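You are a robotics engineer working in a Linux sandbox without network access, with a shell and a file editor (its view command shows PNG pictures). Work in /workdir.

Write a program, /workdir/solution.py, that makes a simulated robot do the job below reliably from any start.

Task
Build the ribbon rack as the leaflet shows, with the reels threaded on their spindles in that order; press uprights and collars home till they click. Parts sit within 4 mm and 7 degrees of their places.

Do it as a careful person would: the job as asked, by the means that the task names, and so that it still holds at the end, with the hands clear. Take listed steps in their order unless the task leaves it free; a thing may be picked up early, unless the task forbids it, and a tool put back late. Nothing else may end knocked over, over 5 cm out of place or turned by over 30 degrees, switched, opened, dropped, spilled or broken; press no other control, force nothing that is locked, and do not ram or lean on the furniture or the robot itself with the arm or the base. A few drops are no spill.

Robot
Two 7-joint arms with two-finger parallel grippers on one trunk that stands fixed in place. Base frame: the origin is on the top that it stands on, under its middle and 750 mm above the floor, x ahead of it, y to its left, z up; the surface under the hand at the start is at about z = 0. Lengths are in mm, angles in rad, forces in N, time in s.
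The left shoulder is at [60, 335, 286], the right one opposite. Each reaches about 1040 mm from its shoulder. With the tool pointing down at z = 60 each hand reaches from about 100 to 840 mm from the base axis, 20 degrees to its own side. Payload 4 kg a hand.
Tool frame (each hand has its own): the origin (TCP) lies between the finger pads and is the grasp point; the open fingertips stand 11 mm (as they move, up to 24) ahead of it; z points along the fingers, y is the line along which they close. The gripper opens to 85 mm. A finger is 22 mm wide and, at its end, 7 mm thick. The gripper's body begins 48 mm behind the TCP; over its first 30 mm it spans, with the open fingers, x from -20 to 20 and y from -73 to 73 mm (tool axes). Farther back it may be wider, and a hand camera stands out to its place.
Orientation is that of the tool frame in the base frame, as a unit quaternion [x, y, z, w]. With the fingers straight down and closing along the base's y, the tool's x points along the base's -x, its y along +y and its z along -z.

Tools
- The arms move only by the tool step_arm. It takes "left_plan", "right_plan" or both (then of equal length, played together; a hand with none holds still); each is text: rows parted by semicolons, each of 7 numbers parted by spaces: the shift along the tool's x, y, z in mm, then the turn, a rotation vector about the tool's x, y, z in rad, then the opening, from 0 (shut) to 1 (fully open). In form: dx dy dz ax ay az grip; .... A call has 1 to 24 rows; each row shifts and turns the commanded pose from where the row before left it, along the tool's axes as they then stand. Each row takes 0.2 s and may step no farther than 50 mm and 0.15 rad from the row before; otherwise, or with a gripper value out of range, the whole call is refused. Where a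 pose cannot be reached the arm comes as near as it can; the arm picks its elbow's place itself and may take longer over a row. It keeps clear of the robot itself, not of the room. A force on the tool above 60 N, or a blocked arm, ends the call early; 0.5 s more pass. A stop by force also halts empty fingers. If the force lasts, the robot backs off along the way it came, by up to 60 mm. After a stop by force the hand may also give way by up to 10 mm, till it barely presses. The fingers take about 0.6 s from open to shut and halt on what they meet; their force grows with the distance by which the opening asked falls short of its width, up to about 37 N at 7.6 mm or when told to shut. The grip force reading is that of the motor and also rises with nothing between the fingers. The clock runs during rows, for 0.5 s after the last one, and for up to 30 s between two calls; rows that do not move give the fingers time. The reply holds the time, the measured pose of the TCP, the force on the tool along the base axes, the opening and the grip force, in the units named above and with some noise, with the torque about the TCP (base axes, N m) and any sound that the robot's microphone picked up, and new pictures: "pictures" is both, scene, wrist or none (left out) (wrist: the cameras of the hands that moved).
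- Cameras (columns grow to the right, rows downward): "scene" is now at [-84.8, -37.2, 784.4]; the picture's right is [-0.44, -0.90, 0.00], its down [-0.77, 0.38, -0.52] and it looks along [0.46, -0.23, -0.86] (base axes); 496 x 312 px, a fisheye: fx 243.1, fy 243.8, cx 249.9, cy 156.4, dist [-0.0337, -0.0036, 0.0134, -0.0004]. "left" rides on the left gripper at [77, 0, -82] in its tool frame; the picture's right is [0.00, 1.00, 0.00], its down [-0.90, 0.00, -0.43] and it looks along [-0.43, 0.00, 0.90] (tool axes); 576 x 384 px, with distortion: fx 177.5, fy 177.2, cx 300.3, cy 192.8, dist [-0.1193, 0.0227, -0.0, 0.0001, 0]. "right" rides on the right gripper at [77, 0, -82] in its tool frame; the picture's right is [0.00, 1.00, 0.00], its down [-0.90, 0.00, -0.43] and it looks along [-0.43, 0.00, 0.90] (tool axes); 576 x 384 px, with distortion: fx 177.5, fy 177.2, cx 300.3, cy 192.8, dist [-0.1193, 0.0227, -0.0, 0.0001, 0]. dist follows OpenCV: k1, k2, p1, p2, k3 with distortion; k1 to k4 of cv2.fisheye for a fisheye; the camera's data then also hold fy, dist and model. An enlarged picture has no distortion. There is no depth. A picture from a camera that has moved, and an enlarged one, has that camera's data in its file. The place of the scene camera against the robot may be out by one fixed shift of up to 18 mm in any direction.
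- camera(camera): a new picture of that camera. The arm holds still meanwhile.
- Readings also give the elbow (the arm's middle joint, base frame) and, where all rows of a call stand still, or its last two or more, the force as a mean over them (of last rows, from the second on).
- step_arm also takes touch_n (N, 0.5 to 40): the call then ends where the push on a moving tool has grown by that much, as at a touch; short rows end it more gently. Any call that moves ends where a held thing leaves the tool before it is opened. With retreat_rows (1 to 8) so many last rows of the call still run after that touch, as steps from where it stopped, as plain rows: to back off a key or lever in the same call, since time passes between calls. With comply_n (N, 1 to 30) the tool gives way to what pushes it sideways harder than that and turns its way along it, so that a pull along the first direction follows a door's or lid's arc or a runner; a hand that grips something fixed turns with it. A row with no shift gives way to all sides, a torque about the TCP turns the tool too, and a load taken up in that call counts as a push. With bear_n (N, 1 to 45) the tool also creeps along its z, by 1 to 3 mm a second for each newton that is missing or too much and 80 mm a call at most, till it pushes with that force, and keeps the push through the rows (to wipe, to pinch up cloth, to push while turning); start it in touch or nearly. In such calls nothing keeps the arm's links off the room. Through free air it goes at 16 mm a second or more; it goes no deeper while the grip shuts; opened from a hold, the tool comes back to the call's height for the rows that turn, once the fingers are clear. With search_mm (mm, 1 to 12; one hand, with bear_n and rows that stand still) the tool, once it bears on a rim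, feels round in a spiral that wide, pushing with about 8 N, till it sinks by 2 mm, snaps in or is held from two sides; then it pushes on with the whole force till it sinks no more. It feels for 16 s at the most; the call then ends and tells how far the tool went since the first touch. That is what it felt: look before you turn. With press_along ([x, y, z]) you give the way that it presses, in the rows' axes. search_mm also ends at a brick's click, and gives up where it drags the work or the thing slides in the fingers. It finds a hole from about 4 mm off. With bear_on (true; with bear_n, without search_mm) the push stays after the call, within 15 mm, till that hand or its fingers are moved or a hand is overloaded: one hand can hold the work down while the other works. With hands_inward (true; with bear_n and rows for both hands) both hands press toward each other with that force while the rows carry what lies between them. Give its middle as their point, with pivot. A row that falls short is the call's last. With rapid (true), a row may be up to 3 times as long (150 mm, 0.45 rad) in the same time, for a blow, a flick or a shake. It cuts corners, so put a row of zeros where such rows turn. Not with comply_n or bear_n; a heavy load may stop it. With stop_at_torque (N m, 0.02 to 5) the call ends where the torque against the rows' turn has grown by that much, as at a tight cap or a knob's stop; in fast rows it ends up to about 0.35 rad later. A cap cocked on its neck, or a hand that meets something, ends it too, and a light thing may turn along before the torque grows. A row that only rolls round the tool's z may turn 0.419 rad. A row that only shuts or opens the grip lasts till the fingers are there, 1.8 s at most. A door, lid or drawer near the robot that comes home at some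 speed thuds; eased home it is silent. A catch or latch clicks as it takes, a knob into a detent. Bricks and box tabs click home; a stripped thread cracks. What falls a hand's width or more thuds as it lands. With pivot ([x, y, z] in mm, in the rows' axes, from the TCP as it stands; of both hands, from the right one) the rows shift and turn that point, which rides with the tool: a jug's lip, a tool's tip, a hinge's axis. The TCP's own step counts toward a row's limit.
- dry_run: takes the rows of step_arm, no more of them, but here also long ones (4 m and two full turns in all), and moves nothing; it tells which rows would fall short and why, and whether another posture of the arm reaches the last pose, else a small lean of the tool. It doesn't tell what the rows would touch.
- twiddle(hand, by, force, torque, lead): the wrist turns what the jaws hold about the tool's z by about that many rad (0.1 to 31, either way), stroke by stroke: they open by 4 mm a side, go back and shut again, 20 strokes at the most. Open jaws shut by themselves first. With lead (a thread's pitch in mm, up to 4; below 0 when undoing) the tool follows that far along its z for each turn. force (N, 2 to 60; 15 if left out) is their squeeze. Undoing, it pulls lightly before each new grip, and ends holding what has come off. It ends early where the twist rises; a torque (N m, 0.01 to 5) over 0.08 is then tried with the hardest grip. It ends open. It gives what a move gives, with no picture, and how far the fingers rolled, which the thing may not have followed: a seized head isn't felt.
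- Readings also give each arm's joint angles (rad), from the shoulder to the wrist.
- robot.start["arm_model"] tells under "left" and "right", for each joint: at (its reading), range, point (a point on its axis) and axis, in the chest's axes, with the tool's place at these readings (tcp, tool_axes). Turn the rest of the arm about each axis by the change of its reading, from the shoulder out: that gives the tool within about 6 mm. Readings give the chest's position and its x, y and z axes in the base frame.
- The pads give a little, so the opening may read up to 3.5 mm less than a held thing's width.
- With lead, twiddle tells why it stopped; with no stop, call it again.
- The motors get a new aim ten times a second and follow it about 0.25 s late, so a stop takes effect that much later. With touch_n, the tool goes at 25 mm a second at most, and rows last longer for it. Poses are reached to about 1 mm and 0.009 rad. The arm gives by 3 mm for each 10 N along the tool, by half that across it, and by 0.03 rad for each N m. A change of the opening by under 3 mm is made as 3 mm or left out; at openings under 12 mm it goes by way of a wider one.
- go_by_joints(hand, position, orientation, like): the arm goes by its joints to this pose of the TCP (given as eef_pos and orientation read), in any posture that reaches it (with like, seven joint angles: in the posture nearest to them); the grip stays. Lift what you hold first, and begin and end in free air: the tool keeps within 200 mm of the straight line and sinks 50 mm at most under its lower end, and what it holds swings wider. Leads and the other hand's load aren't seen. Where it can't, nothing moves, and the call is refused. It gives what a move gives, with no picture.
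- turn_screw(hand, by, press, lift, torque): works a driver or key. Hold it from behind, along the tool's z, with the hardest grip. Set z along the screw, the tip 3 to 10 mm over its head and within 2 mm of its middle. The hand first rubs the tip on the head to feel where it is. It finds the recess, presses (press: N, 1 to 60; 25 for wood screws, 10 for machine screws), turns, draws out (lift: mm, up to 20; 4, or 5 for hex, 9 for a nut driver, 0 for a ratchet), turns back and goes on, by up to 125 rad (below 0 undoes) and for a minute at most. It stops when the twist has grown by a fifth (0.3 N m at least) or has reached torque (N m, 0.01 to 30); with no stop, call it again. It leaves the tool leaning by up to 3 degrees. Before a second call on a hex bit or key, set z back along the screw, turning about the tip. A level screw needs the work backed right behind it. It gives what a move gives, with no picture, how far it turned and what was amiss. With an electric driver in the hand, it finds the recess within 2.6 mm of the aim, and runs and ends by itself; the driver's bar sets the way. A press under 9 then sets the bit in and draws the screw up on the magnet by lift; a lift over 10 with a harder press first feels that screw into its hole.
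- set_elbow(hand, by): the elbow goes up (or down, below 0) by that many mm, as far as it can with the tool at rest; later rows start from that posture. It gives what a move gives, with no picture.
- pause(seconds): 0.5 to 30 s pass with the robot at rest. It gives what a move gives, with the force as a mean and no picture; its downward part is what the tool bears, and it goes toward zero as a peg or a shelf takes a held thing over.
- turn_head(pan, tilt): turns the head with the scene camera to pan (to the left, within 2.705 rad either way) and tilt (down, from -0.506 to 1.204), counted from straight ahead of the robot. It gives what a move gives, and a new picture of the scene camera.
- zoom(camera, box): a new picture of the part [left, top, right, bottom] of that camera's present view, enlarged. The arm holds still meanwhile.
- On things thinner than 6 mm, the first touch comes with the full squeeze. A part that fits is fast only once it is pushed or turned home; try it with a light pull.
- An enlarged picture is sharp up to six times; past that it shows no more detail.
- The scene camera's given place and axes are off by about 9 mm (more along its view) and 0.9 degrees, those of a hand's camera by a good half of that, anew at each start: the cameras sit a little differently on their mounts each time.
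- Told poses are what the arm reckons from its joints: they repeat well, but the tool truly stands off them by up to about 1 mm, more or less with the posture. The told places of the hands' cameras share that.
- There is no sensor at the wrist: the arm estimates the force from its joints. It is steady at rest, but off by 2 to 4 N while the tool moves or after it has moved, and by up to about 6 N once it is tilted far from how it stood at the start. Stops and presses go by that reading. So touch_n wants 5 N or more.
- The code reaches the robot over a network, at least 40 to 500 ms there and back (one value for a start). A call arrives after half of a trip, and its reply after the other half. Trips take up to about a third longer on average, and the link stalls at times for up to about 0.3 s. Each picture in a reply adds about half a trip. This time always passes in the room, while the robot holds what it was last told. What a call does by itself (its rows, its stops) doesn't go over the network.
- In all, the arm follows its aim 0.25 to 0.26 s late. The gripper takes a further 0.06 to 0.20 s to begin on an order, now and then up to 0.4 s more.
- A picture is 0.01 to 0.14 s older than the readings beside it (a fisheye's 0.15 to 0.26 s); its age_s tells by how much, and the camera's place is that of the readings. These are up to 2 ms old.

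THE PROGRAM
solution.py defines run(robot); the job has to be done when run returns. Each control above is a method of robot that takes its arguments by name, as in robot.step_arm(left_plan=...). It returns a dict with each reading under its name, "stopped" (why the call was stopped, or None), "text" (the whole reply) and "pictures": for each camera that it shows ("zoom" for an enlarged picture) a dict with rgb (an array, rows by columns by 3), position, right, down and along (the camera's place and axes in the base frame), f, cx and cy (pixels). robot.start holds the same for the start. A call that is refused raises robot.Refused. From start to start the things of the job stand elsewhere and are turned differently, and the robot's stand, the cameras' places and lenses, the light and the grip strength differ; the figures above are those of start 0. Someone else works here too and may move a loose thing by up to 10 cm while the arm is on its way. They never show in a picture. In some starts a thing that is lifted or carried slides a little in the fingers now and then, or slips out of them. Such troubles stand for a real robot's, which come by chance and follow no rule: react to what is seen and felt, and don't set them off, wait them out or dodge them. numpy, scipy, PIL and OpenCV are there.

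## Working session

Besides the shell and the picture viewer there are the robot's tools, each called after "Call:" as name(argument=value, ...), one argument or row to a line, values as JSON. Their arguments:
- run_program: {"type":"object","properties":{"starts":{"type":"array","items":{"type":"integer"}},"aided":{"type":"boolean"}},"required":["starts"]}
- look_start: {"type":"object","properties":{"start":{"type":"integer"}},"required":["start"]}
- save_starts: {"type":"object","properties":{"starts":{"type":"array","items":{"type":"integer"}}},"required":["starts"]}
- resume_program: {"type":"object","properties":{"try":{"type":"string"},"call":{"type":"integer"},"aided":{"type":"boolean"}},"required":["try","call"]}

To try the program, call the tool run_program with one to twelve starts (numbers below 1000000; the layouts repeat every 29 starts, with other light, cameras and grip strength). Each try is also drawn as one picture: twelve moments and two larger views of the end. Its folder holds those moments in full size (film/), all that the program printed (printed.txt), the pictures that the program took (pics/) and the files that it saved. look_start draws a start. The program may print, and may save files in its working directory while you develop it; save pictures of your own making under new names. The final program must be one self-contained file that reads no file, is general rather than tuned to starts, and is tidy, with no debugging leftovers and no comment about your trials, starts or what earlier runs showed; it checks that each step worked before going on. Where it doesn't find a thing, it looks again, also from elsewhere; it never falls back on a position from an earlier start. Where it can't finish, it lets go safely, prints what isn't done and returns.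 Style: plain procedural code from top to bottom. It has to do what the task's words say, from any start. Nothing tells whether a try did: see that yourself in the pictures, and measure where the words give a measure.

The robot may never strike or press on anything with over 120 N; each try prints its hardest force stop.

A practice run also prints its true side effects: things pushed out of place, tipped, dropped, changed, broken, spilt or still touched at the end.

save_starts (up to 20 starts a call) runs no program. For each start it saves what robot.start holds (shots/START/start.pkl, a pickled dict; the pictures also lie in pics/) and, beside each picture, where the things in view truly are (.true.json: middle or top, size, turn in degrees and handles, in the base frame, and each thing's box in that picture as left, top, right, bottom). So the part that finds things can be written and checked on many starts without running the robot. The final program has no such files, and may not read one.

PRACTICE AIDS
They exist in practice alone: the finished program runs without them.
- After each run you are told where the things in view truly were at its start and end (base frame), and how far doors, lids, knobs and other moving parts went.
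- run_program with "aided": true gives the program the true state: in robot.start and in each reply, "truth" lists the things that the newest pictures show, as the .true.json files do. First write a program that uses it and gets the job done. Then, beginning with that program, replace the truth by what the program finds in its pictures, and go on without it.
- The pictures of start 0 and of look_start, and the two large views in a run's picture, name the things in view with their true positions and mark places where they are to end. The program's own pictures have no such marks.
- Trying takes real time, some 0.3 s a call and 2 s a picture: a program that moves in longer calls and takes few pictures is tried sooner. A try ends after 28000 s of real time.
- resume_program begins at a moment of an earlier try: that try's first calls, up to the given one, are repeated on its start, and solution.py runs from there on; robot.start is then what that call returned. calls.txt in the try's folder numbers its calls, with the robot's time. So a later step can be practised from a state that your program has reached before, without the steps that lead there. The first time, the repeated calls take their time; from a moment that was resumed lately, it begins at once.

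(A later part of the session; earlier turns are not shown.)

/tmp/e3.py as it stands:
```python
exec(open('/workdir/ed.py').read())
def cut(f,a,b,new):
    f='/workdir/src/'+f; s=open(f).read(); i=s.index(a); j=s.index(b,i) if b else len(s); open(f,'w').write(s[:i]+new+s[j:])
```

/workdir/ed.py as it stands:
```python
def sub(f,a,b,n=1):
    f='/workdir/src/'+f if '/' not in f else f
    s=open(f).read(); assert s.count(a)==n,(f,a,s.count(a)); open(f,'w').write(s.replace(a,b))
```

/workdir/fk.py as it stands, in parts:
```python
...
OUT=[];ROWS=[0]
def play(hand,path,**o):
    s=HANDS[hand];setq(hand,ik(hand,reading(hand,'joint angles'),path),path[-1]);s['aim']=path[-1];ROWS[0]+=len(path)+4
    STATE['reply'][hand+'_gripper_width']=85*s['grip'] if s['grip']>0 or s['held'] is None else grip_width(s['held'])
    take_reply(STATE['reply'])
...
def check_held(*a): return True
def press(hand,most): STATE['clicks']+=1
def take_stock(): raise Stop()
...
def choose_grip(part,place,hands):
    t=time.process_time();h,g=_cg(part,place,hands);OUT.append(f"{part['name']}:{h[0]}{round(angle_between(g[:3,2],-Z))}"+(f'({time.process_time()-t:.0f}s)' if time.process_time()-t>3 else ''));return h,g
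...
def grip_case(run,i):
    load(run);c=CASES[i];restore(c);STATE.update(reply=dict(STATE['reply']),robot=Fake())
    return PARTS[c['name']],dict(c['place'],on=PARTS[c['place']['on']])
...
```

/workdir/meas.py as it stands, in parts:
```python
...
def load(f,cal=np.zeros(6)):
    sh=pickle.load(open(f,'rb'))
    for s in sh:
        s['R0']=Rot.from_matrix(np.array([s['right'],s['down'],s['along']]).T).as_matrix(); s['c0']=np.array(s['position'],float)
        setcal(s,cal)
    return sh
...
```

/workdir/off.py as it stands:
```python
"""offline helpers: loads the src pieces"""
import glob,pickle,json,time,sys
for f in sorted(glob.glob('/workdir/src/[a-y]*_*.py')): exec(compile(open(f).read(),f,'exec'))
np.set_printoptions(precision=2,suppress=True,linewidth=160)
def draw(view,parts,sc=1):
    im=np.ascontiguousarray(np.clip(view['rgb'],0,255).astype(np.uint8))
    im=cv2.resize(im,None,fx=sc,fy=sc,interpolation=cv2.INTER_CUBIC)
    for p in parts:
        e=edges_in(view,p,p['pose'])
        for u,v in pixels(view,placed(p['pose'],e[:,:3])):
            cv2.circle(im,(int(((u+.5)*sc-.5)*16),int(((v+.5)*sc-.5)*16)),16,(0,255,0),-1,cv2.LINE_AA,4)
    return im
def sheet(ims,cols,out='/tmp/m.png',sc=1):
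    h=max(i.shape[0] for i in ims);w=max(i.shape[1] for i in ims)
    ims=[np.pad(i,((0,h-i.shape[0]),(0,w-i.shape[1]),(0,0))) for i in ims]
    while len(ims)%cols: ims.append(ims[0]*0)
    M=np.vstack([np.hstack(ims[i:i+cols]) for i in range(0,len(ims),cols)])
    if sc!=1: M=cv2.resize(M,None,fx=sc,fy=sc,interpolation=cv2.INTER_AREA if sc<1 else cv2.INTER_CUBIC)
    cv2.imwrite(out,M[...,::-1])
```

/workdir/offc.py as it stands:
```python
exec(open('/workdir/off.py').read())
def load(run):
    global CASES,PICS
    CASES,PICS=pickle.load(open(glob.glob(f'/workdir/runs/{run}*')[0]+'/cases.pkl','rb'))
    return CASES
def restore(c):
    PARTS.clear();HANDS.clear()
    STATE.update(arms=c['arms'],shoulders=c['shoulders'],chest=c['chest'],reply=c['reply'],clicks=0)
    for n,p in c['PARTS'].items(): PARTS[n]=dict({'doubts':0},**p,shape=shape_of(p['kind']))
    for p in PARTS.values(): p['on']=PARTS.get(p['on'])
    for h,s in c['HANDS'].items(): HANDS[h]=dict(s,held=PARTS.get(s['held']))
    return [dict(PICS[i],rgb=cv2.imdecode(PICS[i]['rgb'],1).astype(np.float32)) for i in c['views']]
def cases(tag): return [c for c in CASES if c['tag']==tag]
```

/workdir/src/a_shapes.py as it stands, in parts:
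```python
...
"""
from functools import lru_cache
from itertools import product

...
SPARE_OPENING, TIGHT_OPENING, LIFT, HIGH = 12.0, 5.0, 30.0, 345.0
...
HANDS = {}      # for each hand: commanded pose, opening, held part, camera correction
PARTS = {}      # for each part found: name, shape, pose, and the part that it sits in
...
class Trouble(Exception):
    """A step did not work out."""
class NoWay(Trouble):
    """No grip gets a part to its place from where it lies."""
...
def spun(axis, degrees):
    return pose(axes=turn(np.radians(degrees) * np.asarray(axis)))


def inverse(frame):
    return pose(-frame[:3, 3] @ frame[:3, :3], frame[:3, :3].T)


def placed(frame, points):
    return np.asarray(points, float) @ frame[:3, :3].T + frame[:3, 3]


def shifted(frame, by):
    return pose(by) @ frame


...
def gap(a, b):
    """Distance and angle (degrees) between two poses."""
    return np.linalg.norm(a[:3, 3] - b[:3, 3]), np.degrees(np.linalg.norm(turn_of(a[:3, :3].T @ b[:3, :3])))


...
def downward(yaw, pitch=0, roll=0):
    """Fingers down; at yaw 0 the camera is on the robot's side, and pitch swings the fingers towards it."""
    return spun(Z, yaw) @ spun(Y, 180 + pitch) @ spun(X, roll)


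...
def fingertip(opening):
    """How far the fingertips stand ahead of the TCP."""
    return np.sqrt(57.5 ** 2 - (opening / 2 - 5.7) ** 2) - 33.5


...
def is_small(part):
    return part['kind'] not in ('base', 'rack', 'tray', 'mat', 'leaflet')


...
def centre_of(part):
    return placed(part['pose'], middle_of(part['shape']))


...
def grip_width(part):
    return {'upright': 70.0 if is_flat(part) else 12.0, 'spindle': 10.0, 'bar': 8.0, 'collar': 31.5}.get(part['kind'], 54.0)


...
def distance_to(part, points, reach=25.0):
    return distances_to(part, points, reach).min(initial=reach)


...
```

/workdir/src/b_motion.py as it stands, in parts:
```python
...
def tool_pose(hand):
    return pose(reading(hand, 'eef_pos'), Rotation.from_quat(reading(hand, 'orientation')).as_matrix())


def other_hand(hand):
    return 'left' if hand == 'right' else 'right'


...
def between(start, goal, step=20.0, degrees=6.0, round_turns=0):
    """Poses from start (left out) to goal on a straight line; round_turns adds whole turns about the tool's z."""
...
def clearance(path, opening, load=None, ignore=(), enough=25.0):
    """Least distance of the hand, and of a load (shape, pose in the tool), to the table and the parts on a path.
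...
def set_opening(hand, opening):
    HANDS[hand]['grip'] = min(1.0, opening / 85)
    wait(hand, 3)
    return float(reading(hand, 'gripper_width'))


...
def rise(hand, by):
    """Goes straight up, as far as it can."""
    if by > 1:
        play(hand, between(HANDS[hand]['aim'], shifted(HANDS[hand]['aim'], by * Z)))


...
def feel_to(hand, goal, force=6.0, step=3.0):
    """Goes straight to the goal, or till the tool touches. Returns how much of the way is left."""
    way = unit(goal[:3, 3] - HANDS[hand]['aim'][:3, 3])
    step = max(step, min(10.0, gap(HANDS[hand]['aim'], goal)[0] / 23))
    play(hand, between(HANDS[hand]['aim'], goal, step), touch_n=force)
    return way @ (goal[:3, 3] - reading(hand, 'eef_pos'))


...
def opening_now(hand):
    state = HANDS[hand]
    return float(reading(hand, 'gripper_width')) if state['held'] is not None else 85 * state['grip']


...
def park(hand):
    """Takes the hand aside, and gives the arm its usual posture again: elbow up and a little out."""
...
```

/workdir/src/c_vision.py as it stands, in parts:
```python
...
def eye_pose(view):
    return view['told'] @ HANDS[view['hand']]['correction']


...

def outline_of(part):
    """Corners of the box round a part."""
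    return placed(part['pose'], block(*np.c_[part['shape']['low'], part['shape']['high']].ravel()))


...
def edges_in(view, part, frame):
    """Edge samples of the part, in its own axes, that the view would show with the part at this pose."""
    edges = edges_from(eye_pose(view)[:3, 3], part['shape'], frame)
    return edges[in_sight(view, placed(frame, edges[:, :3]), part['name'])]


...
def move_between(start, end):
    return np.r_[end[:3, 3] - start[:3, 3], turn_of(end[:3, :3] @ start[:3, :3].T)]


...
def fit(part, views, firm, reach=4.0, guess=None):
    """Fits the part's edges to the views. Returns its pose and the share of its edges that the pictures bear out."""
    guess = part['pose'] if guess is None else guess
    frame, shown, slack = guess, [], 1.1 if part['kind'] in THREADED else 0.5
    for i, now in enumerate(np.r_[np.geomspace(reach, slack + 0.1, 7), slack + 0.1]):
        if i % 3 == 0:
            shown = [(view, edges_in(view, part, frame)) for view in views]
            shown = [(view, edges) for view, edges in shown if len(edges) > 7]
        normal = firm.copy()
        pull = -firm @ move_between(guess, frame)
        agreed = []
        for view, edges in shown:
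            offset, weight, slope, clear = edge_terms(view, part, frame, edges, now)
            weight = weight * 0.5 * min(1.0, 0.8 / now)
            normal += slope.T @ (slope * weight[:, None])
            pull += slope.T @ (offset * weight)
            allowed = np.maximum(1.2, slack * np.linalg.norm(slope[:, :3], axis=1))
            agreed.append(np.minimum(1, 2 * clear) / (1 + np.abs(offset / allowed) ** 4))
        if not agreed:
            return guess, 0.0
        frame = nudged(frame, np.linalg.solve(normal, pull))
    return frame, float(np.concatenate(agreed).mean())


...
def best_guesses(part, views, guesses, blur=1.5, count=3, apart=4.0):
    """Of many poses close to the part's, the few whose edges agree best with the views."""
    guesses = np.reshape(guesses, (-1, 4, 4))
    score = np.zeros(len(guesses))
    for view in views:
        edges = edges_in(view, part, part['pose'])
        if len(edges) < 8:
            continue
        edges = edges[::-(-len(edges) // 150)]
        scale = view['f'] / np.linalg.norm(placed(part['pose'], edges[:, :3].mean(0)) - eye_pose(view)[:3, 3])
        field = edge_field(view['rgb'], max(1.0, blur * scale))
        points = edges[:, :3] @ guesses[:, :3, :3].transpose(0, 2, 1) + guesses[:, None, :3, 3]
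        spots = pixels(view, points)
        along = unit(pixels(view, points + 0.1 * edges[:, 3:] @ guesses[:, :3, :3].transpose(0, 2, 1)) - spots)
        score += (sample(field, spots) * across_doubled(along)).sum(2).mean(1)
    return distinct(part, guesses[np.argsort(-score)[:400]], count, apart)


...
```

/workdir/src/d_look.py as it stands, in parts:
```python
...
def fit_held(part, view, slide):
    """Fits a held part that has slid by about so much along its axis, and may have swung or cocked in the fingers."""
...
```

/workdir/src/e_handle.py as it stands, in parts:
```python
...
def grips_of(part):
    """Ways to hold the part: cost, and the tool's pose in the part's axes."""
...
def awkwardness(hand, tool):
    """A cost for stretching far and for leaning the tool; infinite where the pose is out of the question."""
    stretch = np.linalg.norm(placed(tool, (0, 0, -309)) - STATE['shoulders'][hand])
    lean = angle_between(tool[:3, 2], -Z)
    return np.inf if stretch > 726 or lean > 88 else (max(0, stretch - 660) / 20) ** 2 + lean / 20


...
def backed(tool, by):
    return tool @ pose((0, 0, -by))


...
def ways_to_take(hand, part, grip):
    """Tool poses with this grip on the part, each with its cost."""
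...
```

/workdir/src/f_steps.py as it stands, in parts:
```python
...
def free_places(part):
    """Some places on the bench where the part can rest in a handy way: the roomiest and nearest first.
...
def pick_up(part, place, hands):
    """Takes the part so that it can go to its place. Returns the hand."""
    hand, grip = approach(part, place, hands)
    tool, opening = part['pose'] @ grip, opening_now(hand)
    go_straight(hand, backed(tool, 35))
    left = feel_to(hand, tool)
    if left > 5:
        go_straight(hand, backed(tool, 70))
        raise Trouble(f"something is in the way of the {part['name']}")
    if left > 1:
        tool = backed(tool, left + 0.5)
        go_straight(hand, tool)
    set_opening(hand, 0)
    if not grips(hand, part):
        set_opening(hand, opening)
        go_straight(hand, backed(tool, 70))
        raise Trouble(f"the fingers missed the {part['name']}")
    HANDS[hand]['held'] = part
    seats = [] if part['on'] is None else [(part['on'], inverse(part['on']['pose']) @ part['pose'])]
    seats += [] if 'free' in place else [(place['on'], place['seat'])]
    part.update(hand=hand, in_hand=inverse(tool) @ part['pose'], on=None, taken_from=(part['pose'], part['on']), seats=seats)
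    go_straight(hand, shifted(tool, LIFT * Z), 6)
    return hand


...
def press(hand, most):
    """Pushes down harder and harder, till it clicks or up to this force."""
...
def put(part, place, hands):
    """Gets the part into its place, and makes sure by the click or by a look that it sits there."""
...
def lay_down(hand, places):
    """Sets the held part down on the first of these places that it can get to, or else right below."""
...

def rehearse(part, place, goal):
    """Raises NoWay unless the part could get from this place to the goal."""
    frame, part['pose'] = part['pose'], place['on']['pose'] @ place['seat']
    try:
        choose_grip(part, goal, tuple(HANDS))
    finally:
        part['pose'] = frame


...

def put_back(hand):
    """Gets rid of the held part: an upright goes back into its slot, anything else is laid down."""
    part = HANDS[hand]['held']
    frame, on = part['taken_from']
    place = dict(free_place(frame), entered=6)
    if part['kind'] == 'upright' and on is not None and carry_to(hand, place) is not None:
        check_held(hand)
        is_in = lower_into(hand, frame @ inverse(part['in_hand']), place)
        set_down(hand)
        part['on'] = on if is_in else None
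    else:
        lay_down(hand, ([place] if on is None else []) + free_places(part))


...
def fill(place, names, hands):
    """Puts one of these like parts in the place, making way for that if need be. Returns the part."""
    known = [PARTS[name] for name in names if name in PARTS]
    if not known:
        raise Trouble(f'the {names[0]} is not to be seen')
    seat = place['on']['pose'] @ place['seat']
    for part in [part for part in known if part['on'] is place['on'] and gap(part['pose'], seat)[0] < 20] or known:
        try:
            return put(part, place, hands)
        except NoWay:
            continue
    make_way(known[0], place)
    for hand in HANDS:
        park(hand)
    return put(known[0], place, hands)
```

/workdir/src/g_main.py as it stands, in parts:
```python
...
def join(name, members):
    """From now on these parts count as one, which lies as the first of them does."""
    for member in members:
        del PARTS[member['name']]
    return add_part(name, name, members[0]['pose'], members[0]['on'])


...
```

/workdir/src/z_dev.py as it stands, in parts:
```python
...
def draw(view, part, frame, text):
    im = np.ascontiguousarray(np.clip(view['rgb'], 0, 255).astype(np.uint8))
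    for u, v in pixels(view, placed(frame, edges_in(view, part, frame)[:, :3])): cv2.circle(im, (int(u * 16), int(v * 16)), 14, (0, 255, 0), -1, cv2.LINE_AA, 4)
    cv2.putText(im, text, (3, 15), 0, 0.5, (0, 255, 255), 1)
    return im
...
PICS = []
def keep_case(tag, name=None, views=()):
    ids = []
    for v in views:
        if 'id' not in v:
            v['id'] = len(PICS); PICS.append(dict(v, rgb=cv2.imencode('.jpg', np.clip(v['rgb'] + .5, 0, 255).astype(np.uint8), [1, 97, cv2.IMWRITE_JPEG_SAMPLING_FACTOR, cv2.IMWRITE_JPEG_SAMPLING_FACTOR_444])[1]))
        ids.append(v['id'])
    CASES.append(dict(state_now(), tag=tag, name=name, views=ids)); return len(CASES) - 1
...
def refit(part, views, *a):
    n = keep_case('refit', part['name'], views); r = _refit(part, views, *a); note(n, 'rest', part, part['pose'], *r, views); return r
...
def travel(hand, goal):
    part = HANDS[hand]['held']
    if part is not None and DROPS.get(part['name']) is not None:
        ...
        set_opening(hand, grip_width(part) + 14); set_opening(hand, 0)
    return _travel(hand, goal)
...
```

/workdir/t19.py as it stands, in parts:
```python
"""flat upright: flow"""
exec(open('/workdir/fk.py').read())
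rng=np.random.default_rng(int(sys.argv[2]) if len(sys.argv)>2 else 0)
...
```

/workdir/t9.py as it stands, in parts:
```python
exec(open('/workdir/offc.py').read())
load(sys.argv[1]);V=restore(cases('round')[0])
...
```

```bash
cd /workdir; python3 - <<'EOF'
exec(open('/tmp/e3.py').read())
cut('f_steps.py','def rehearse(part','def put_back(hand):','''@contextmanager
def as_if_at(part, frame):
    """For planning: the part has this pose for the while."""
    real, part['pose'] = part['pose'], frame
    try:
        yield
    finally:
        part['pose'] = real


def cost_to_take(part):
    return min([cost + way[0] for cost, grip in grips_of(part) for hand in HANDS for way in ways_to_take(hand, part, grip)],
               default=np.inf)


def lay_aside(part, goal=None):
    """Lays the part on a free place of the bench; with a goal, on one from where it can get there."""
    places = free_places(part) if cost_to_take(part) < np.inf else []
    for place in places:
        with suppress(NoWay):
            if goal is not None:
                choose_grip(part, place, tuple(HANDS))
                with as_if_at(part, place['on']['pose'] @ place['seat']):
                    choose_grip(part, goal, tuple(HANDS))
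            return lay_down(pick_up(part, place, tuple(HANDS)), [place, *places])
    raise NoWay(f"there is no way to lay the {part['name']} aside")


def strokes(part):
    """Ways to roll or slide a lying part to where it can be taken: cost, hand, the tool's pose on it, and the move."""
    skin, axis, found = placed(part['pose'], part['shape']['skin']), part['pose'][:3, 2], []
    top = skin.mean(0) + (fingertip(0) + (grip_width(part) / 2 if part['shape']['rods'] else 6)) * Z
    across = np.degrees(np.arctan2(axis[1], axis[0])) + 90
    for bearing, length in product(range(0, 360, 180 if part['shape']['rods'] else 90), (14, 28)):
        move = placed(spun(Z, across + bearing), length * X)
        if all(distance_to(other, skin + move + Z) > 0 for other in PARTS.values() if other is not part):
            with as_if_at(part, shifted(part['pose'], move)):
                cost = cost_to_take(part) + length
            for hand, yaw in product(HANDS, range(0, 360, 90)):
                tool = shifted(downward(across + yaw), top)
                if clearance([tool, shifted(tool, move), shifted(tool, 2 * move)], 0, None, [part['name']]) > 2:
                    found.append((cost + awkwardness(hand, tool) + yaw % 180 / 20, hand, tool, move))
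    return sorted([stroke for stroke in found if stroke[0] < np.inf], key=lambda stroke: stroke[0])


def drag(part):
    """Draws a part that is hemmed in a little aside, with the shut fingertips on top of it."""
    gearing = {'upright': 1.0, 'bar': 1.5}.get(part['kind'], 1.9)      # what rolls goes less far than the hand
    for _, hand, tool, move in strokes(part):
        park(other_hand(hand))
        set_opening(hand, 0)
        if travel(hand, shifted(tool, LIFT * Z)):
            if 1 < feel_to(hand, shifted(tool, -6 * Z)) < 12:
                play(hand, between(HANDS[hand]['aim'], shifted(HANDS[hand]['aim'], gearing * move), 2.5), bear_n=8)
                HANDS[hand]['aim'], part['pose'] = tool_pose(hand), shifted(part['pose'], move)
            return rise(hand, 2 * LIFT)
    raise Trouble(f"the {part['name']} cannot be taken")


def make_way(part, goal):
    """Lays the part where it is easier to take; if it is hemmed in, a neighbour goes instead, or it is dragged."""
    skin = placed(part['pose'], part['shape']['skin'])
    loose = [other for other in PARTS.values()
             if other is not part and other['on'] is None and is_small(other) and distance_to(other, skin, 40) < 30]
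    for each in [part] + sorted(loose, key=lambda other: distance_to(other, skin, 40)):
        with suppress(NoWay):
            return lay_aside(each, goal if each is part else None)
    return drag(part)


''')
cut('f_steps.py',"    for part in [part for part in known if part['on'] is place['on']",None,'''    known = [part for part in known if part['on'] is place['on'] and gap(part['pose'], seat)[0] < 20] or known
    for _ in range(3):
        for part in known:
            with suppress(NoWay):
                return put(part, place, hands)
        make_way(known[0], place)
        for hand in HANDS:
            park(hand)
    return put(known[0], place, hands)
''')
sub('a_shapes.py',"from functools import lru_cache\n","from contextlib import contextmanager, suppress\nfrom functools import lru_cache\n")
sub('f_steps.py',"""    tool, opening = part['pose'] @ grip, opening_now(hand)
""","""    tool, opening = backed(part['pose'] @ grip, -1.5 if part.pop('missed', False) else 0), opening_now(hand)
""")
sub('f_steps.py',"""        set_opening(hand, opening)
""","""        part['missed'] = True
        set_opening(hand, opening)
""")
sub('/workdir/fk.py',"def press(hand,most)","_feel=feel_to\ndef feel_to(hand,goal,*a):\n    r=_feel(hand,goal,*a)\n    if HANDS[hand]['grip']==0 and HANDS[hand]['held'] is None: OUT.append('drag');return 6\n    return r\ndef press(hand,most)")
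EOF
cat > t23.py <<'EOF'
"""flow from a recorded grip case"""
exec(open('/workdir/fk.py').read())
for a in sys.argv[1:]:
    run,k=a.split(':');OUT.clear()
    if k=='last': load(run);k=[i for i,c in enumerate(CASES) if c['tag']=='grip'][-1]
    p,pl=grip_case(run,int(k));t=time.process_time();c=centre_of(p).round()
    try: fill(pl,[p['name']],('right','left'));r='OK'
    except Trouble as e: r=str(e)
    print(a,p['name'],c,r,OUT,round(time.process_time()-t),flush=True)
EOF
(timeout 550 python3 t23.py 020_start5:177 019_start8:last | cut -c1-250) & (timeout 550 python3 t19.py 020_start0 0 | cut -c1-250); wait
```

```text
[528. -23.  30.] OK ['upright 1:l90', 'upright 1:l30', 'upright 1:l90', 'upright 1:l30'] 4
[503. -43.  30.] OK ['upright 1:l90', 'upright 1:r30', 'upright 1:l90', 'upright 1:r30'] 2
[587. -90.   6.] OK ['white:l27', 'drag', 'upright 1:r90', 'upright 1:r30', 'upright 1:r90', 'upright 1:r30'] 7
[436. -68.  30.] OK ['upright 1:l90', 'upright 1:l30', 'upright 1:l90', 'upright 1:l30'] 3
[437.  10.  30.] OK ['upright 1:l90', 'upright 1:l30', 'upright 1:l90', 'upright 1:l30'] 2
[511. -22.  30.] OK ['upright 1:l90', 'upright 1:l30', 'upright 1:l90', 'upright 1:l30'] 2
020_start5:177 bar [ 690. -319.    8.] OK ['drag', 'bar:r90(4s)'] 53
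019_start8:last upper roll [ 354. -256.   24.] OK ['upper roll:r85'] 3
```

```bash
cd /workdir; python3 - <<'EOF'
exec(open('/tmp/e3.py').read())
sub('c_vision.py',"def outline_of(part):",'''def suited(views, part):
    """The views as they show the part best: for the shiny bar, how brassy each pixel is, with highlights filled in."""
    if part['kind'] != 'bar':
        return views
    for view in views:
        if 'brass' not in view:
            _, green, blue = cv2.split(view['rgb'])
            size = 2 * round(2 * view['f'] / max(80, eye_pose(view)[2, 3] - part['pose'][2, 3])) + 1
            brass = cv2.morphologyEx((green - blue) / (green + blue + 40), cv2.MORPH_CLOSE,
                                     cv2.getStructuringElement(cv2.MORPH_ELLIPSE, (size, size)))
            view['brass'] = cv2.merge([100 + 80 * brass] * 3)
    return [dict(view, rgb=view['brass']) for view in views]


def outline_of(part):''')
sub('c_vision.py',"            shown = [(view, edges_in(view, part, frame)) for view in views]","            shown = [(view, edges_in(view, part, frame)) for view in suited(views, part)]")
sub('c_vision.py',"""    score = np.zeros(len(guesses))
    for view in views:""","""    score = np.zeros(len(guesses))
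    for view in suited(views, part):""")
sub('z_dev.py',"PICS.append(dict(v, rgb=","PICS.append(dict({k: x for k, x in v.items() if k != 'brass'}, rgb=")
EOF
cat > t24.py <<'EOF'
"""all recorded bar fits: plain vs brass"""
exec(open('/workdir/offc.py').read())
import os
ims=[];_s=suited
def snap_part(hand,part,*a): return V[0]
for d in sorted(glob.glob('runs/019*/cases.pkl')+glob.glob('runs/02*/cases.pkl'))[int(sys.argv[1])::2]:
    run=d.split('/')[1];CASES,PICS=pickle.load(open(d,'rb'));out=[];n=0
    for k,c in enumerate(CASES):
        if c['name']=='bar' and 'bar' in c['PARTS'] and c['tag'] in('refit','held') and n<7:
            r=[];n+=1
            for suited in (lambda v,p:v,_s):
                V=restore(c);p=PARTS['bar']
                r.append(refit(p,V) if c['tag']=='refit' else fit_held(p,V[0],0))
            m=move_between(np.eye(4),inverse(r[0][0])@r[1][0])
            out.append(f"{k}{'H' if c['tag']=='held' else (c['PARTS']['bar']['on'] or 'L')[0].upper()} {r[0][1]:.2f}>{r[1][1]:.2f} ({np.hypot(*m[:2]):.1f},{m[2]:.0f})")
            if r[1][1]<0.75 or c['PARTS']['bar']['on']=='rack' and len(ims)<2:
                b=dict(V[0],rgb=(V[0]['brass']-100)*6);ims+=[draw(V[0],[]),draw(b,[dict(p,pose=r[1][0])])];cv2.putText(ims[-1],f'{run} {k} {r[1][1]:.2f}',(3,25),0,.8,(255,255,0),2)
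    if out: print(run,' '.join(out),flush=True)
pickle.dump(ims,open(f'/tmp/bar{sys.argv[1]}.pkl','wb'))
EOF
python3 t24.py 0 & python3 t24.py 1; wait; python3 - <<'EOF'
exec(open('/workdir/off.py').read())
ims=sum([pickle.load(open(f'/tmp/bar{i}.pkl','rb')) for i in (0,1)],[]);print(len(ims));sheet(ims[:16],4,sc=0.6)
EOF
```

```text
019_start1 62L 0.75>0.86 (2.3,-0) 83L 0.49>0.88 (0.9,-0) 84L 0.79>0.83 (0.3,0) 105L 0.80>0.86 (1.9,-1) 127L 0.83>0.85 (1.8,0) 149L 0.75>0.86 (2.3,0) 170L 0.70>0.87 (3.2,-0)
019_start10 62L 0.69>0.80 (1.2,1) 116L 0.73>0.75 (0.3,-2) 134L 0.90>0.76 (1.4,-0) 152L 0.77>0.80 (2.1,0) 168L 0.71>0.80 (1.3,1) 186L 0.71>0.77 (0.3,-2) 204L 0.87>0.76 (1.5,-0)
019_start14 60L 0.76>0.79 (1.4,1) 81L 0.65>0.72 (0.4,-1) 102L 0.77>0.82 (0.7,-1) 123L 0.62>0.70 (2.3,-0) 144L 0.69>0.79 (2.8,1) 172L 0.69>0.70 (0.9,0) 195L 0.71>0.68 (1.2,0)
019_start13 121L 0.85>0.76 (0.3,-0) 132L 0.90>0.71 (0.5,-0) 144L 0.87>0.71 (0.5,-0) 146L 0.94>0.67 (0.5,0) 147H 0.88>0.76 (1.7,2) 149R 0.75>0.79 (0.2,0)
019_start3 55L 0.90>0.72 (0.6,-0) 72L 0.69>0.84 (1.3,-0) 73L 0.94>0.83 (0.2,1) 90L 0.86>0.77 (0.6,1) 109L 0.76>0.83 (0.2,1) 128L 0.89>0.75 (0.6,-0) 147L 0.63>0.86 (0.7,-0)
019_start5 63L 0.79>0.76 (2.0,0) 85L 0.55>0.80 (1.6,-0) 86L 0.76>0.79 (1.2,0) 107L 0.80>0.71 (2.5,-0) 129L 0.84>0.80 (2.0,-0) 130L 0.64>0.77 (1.3,1) 153L 0.78>0.74 (2.0,0)
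019_start7 94T 0.73>0.75 (0.6,-1) 147T 0.86>0.79 (0.2,-0) 163L 0.75>0.80 (0.4,0) 164H 0.94>0.71 (17.0,-2) 166R 0.76>0.71 (0.4,0)
019_start8 94L 0.81>0.88 (0.1,-0) 111L 0.78>0.91 (0.0,0) 138L 0.84>0.83 (0.3,-1) 158L 0.75>0.82 (1.7,0) 175L 0.80>0.86 (0.0,-0) 192L 0.79>0.90 (0.3,0)
019_start9 87L 0.72>0.76 (0.4,0) 89L 0.76>0.77 (0.9,-1) 99L 0.64>0.84 (2.1,-0) 100L 0.85>0.76 (2.0,1) 106L 0.70>0.82 (0.3,-0) 135L 0.84>0.84 (7.9,-2) 151L 0.79>0.58 (9.2,-0)
020_start0 128T 0.70>0.71 (4.3,1) 139T 0.58>0.80 (2.3,-0) 140T 0.71>0.81 (0.5,-2) 146T 0.82>0.77 (0.2,-0) 147H 0.82>0.68 (4.3,0) 149R 0.66>0.68 (0.1,-0)
020_start1 97L 0.73>0.86 (2.4,-0) 151L 0.76>0.82 (0.0,0) 153L 0.84>0.79 (0.1,-0) 154H 0.87>0.62 (1.6,0) 156R 0.83>0.76 (5.0,0)
020_start10 124L 0.81>0.80 (0.4,0) 125H 0.80>0.62 (2.6,0) 127R 0.72>0.75 (10.2,1) 131L 0.82>0.58 (2.8,1) 138L 0.71>0.56 (6.5,-8) 142L 0.42>0.19 (4.7,3) 146L 0.61>0.45 (11.1,-3)
020_start2 98L 0.69>0.81 (1.2,1) 125L 0.74>0.78 (0.4,-1) 149L 0.80>0.81 (0.1,0) 171L 0.76>0.81 (1.4,-0) 191L 0.67>0.81 (1.0,0) 209L 0.76>0.78 (0.3,-1)
020_start3 98L 0.86>0.73 (0.4,-0) 133L 0.87>0.68 (0.3,1) 134H 0.91>0.78 (7.5,2) 136R 0.88>0.75 (0.3,-0)
020_start4 122L 0.49>0.76 (1.7,2) 126L 0.77>0.86 (1.4,-1) 141L 0.73>0.84 (1.0,-0) 142H 0.90>0.60 (2.5,-0) 144R 0.81>0.73 (0.4,-0)
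020_start5 58L 0.84>0.74 (2.9,-1) 159L 0.60>0.82 (3.8,-1) 160L 0.74>0.80 (1.8,0) 169L 0.85>0.72 (3.2,-0) 181L 0.86>0.80 (2.2,0) 182L 0.57>0.78 (0.7,1) 192L 0.84>0.75 (2.9,-1)
020_start8 110L 0.70>0.88 (0.6,-0) 151L 0.87>0.81 (5.4,4) 152H 0.89>0.71 (15.6,1) 154R 0.80>0.71 (0.1,-0)
021_start1 100L 0.73>0.86 (2.3,0) 147L 0.66>0.88 (2.2,-1) 164L 0.84>0.80 (0.2,-0) 177L 0.68>0.83 (1.0,-0) 178H 0.87>0.65 (5.0,1) 181R 0.83>0.73 (0.7,0) 188R 0.79>0.82 (0.3,-0)
021_start3 56L 0.91>0.74 (0.6,-0) 101L 0.68>0.84 (2.4,0) 146L 0.90>0.78 (0.6,1) 200L 0.71>0.84 (0.1,1) 209L 0.85>0.72 (3.9,10) 222L 0.89>0.68 (0.3,1) 223H 0.89>0.67 (3.8,2)
80
```

View /tmp/m.png

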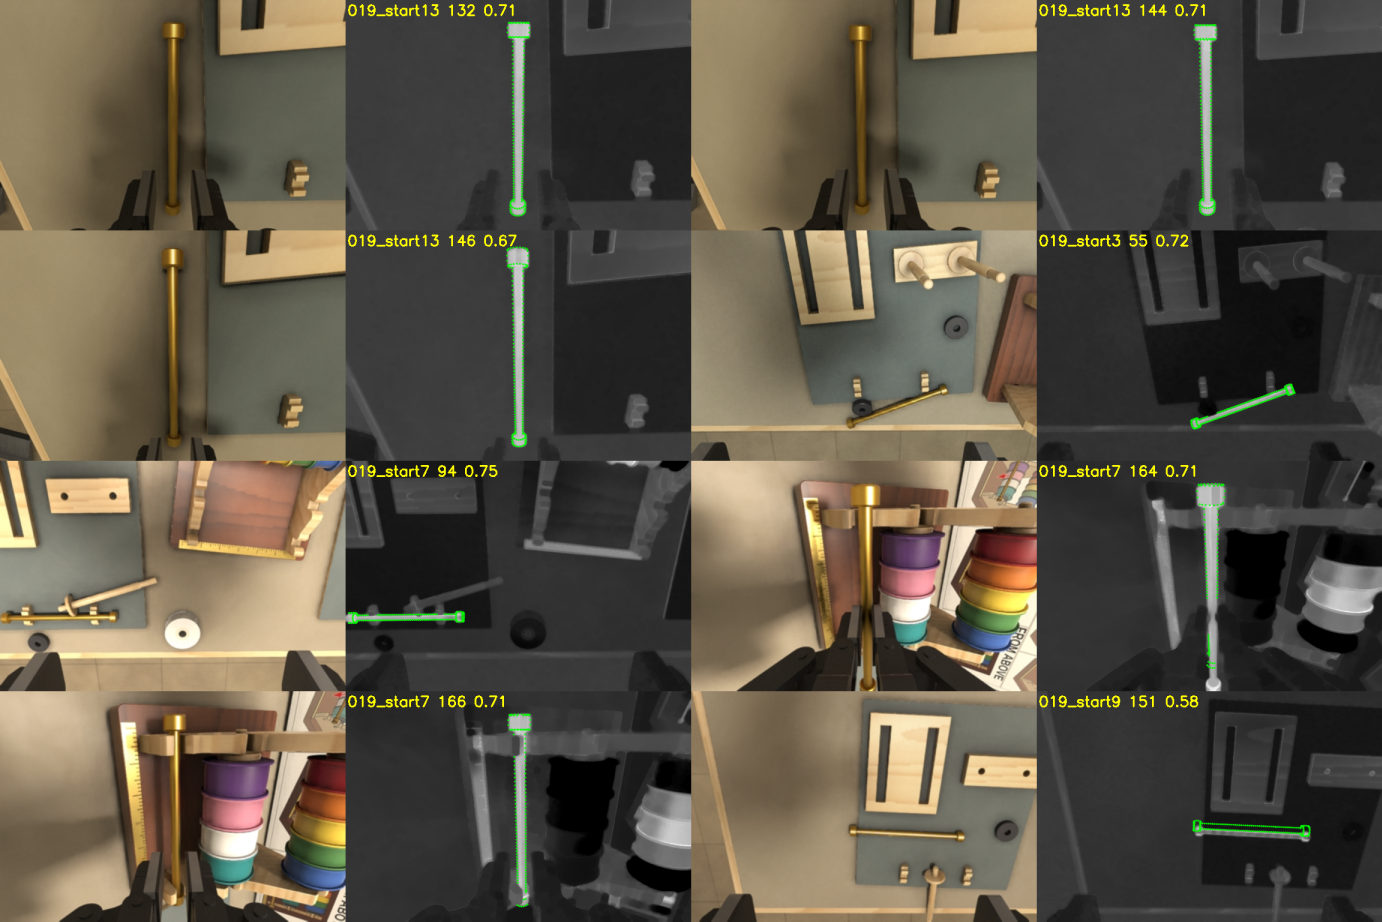

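```bash
cd /workdir && ls && wc -l src/* && cat mk.py && cat /tmp/e3.py
```

```text
dev.py
dev0.py
devdrop.py
ed.py
ex.py
fk.py
ins.py
kin.py
lg.sh
lib0.py
m1.py
m2.py
meas.py
meas2.py
mk.py
mont.py
off.py
offc.py
pics
runs
sh.py
sh2.py
shots
showshots.py
sim.py
solution.py
src
src_020
start0
t1.py
t10.py
t11.py
t12.py
t13.py
t14.py
t15.py
t16.py
t17.py
t18.py
t19.py
t2.py
t20.py
t21.py
t22.py
t23.py
t24.py
t3.py
t4.py
t5.py
t6.py
t7.py
t8.py
t9.py
tab.py
   388 src/a_shapes.py
   231 src/b_motion.py
   323 src/c_vision.py
   116 src/d_look.py
   116 src/da_survey.py
   238 src/db_search.py
   158 src/e_handle.py
   385 src/f_steps.py
   112 src/g_main.py
    97 src/z_dev.py
  2164 total
import sys,glob
# mk.py devfile | final
fs=sorted(glob.glob('src/[a-z]*_*.py'))
if sys.argv[1]=='final': s='\n\n'.join(open(f).read() for f in fs[:-1])
else: s='\n\n'.join(open(f).read() for f in fs)+'\n'+open(sys.argv[1]).read()
open('solution.py','w').write(s); compile(s,'s','exec'); print(len(s.splitlines()),'lines',[f[4:] for f in fs])
exec(open('/workdir/ed.py').read())
def cut(f,a,b,new):
    f='/workdir/src/'+f; s=open(f).read(); i=s.index(a); j=s.index(b,i) if b else len(s); open(f,'w').write(s[:i]+new+s[j:])
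```

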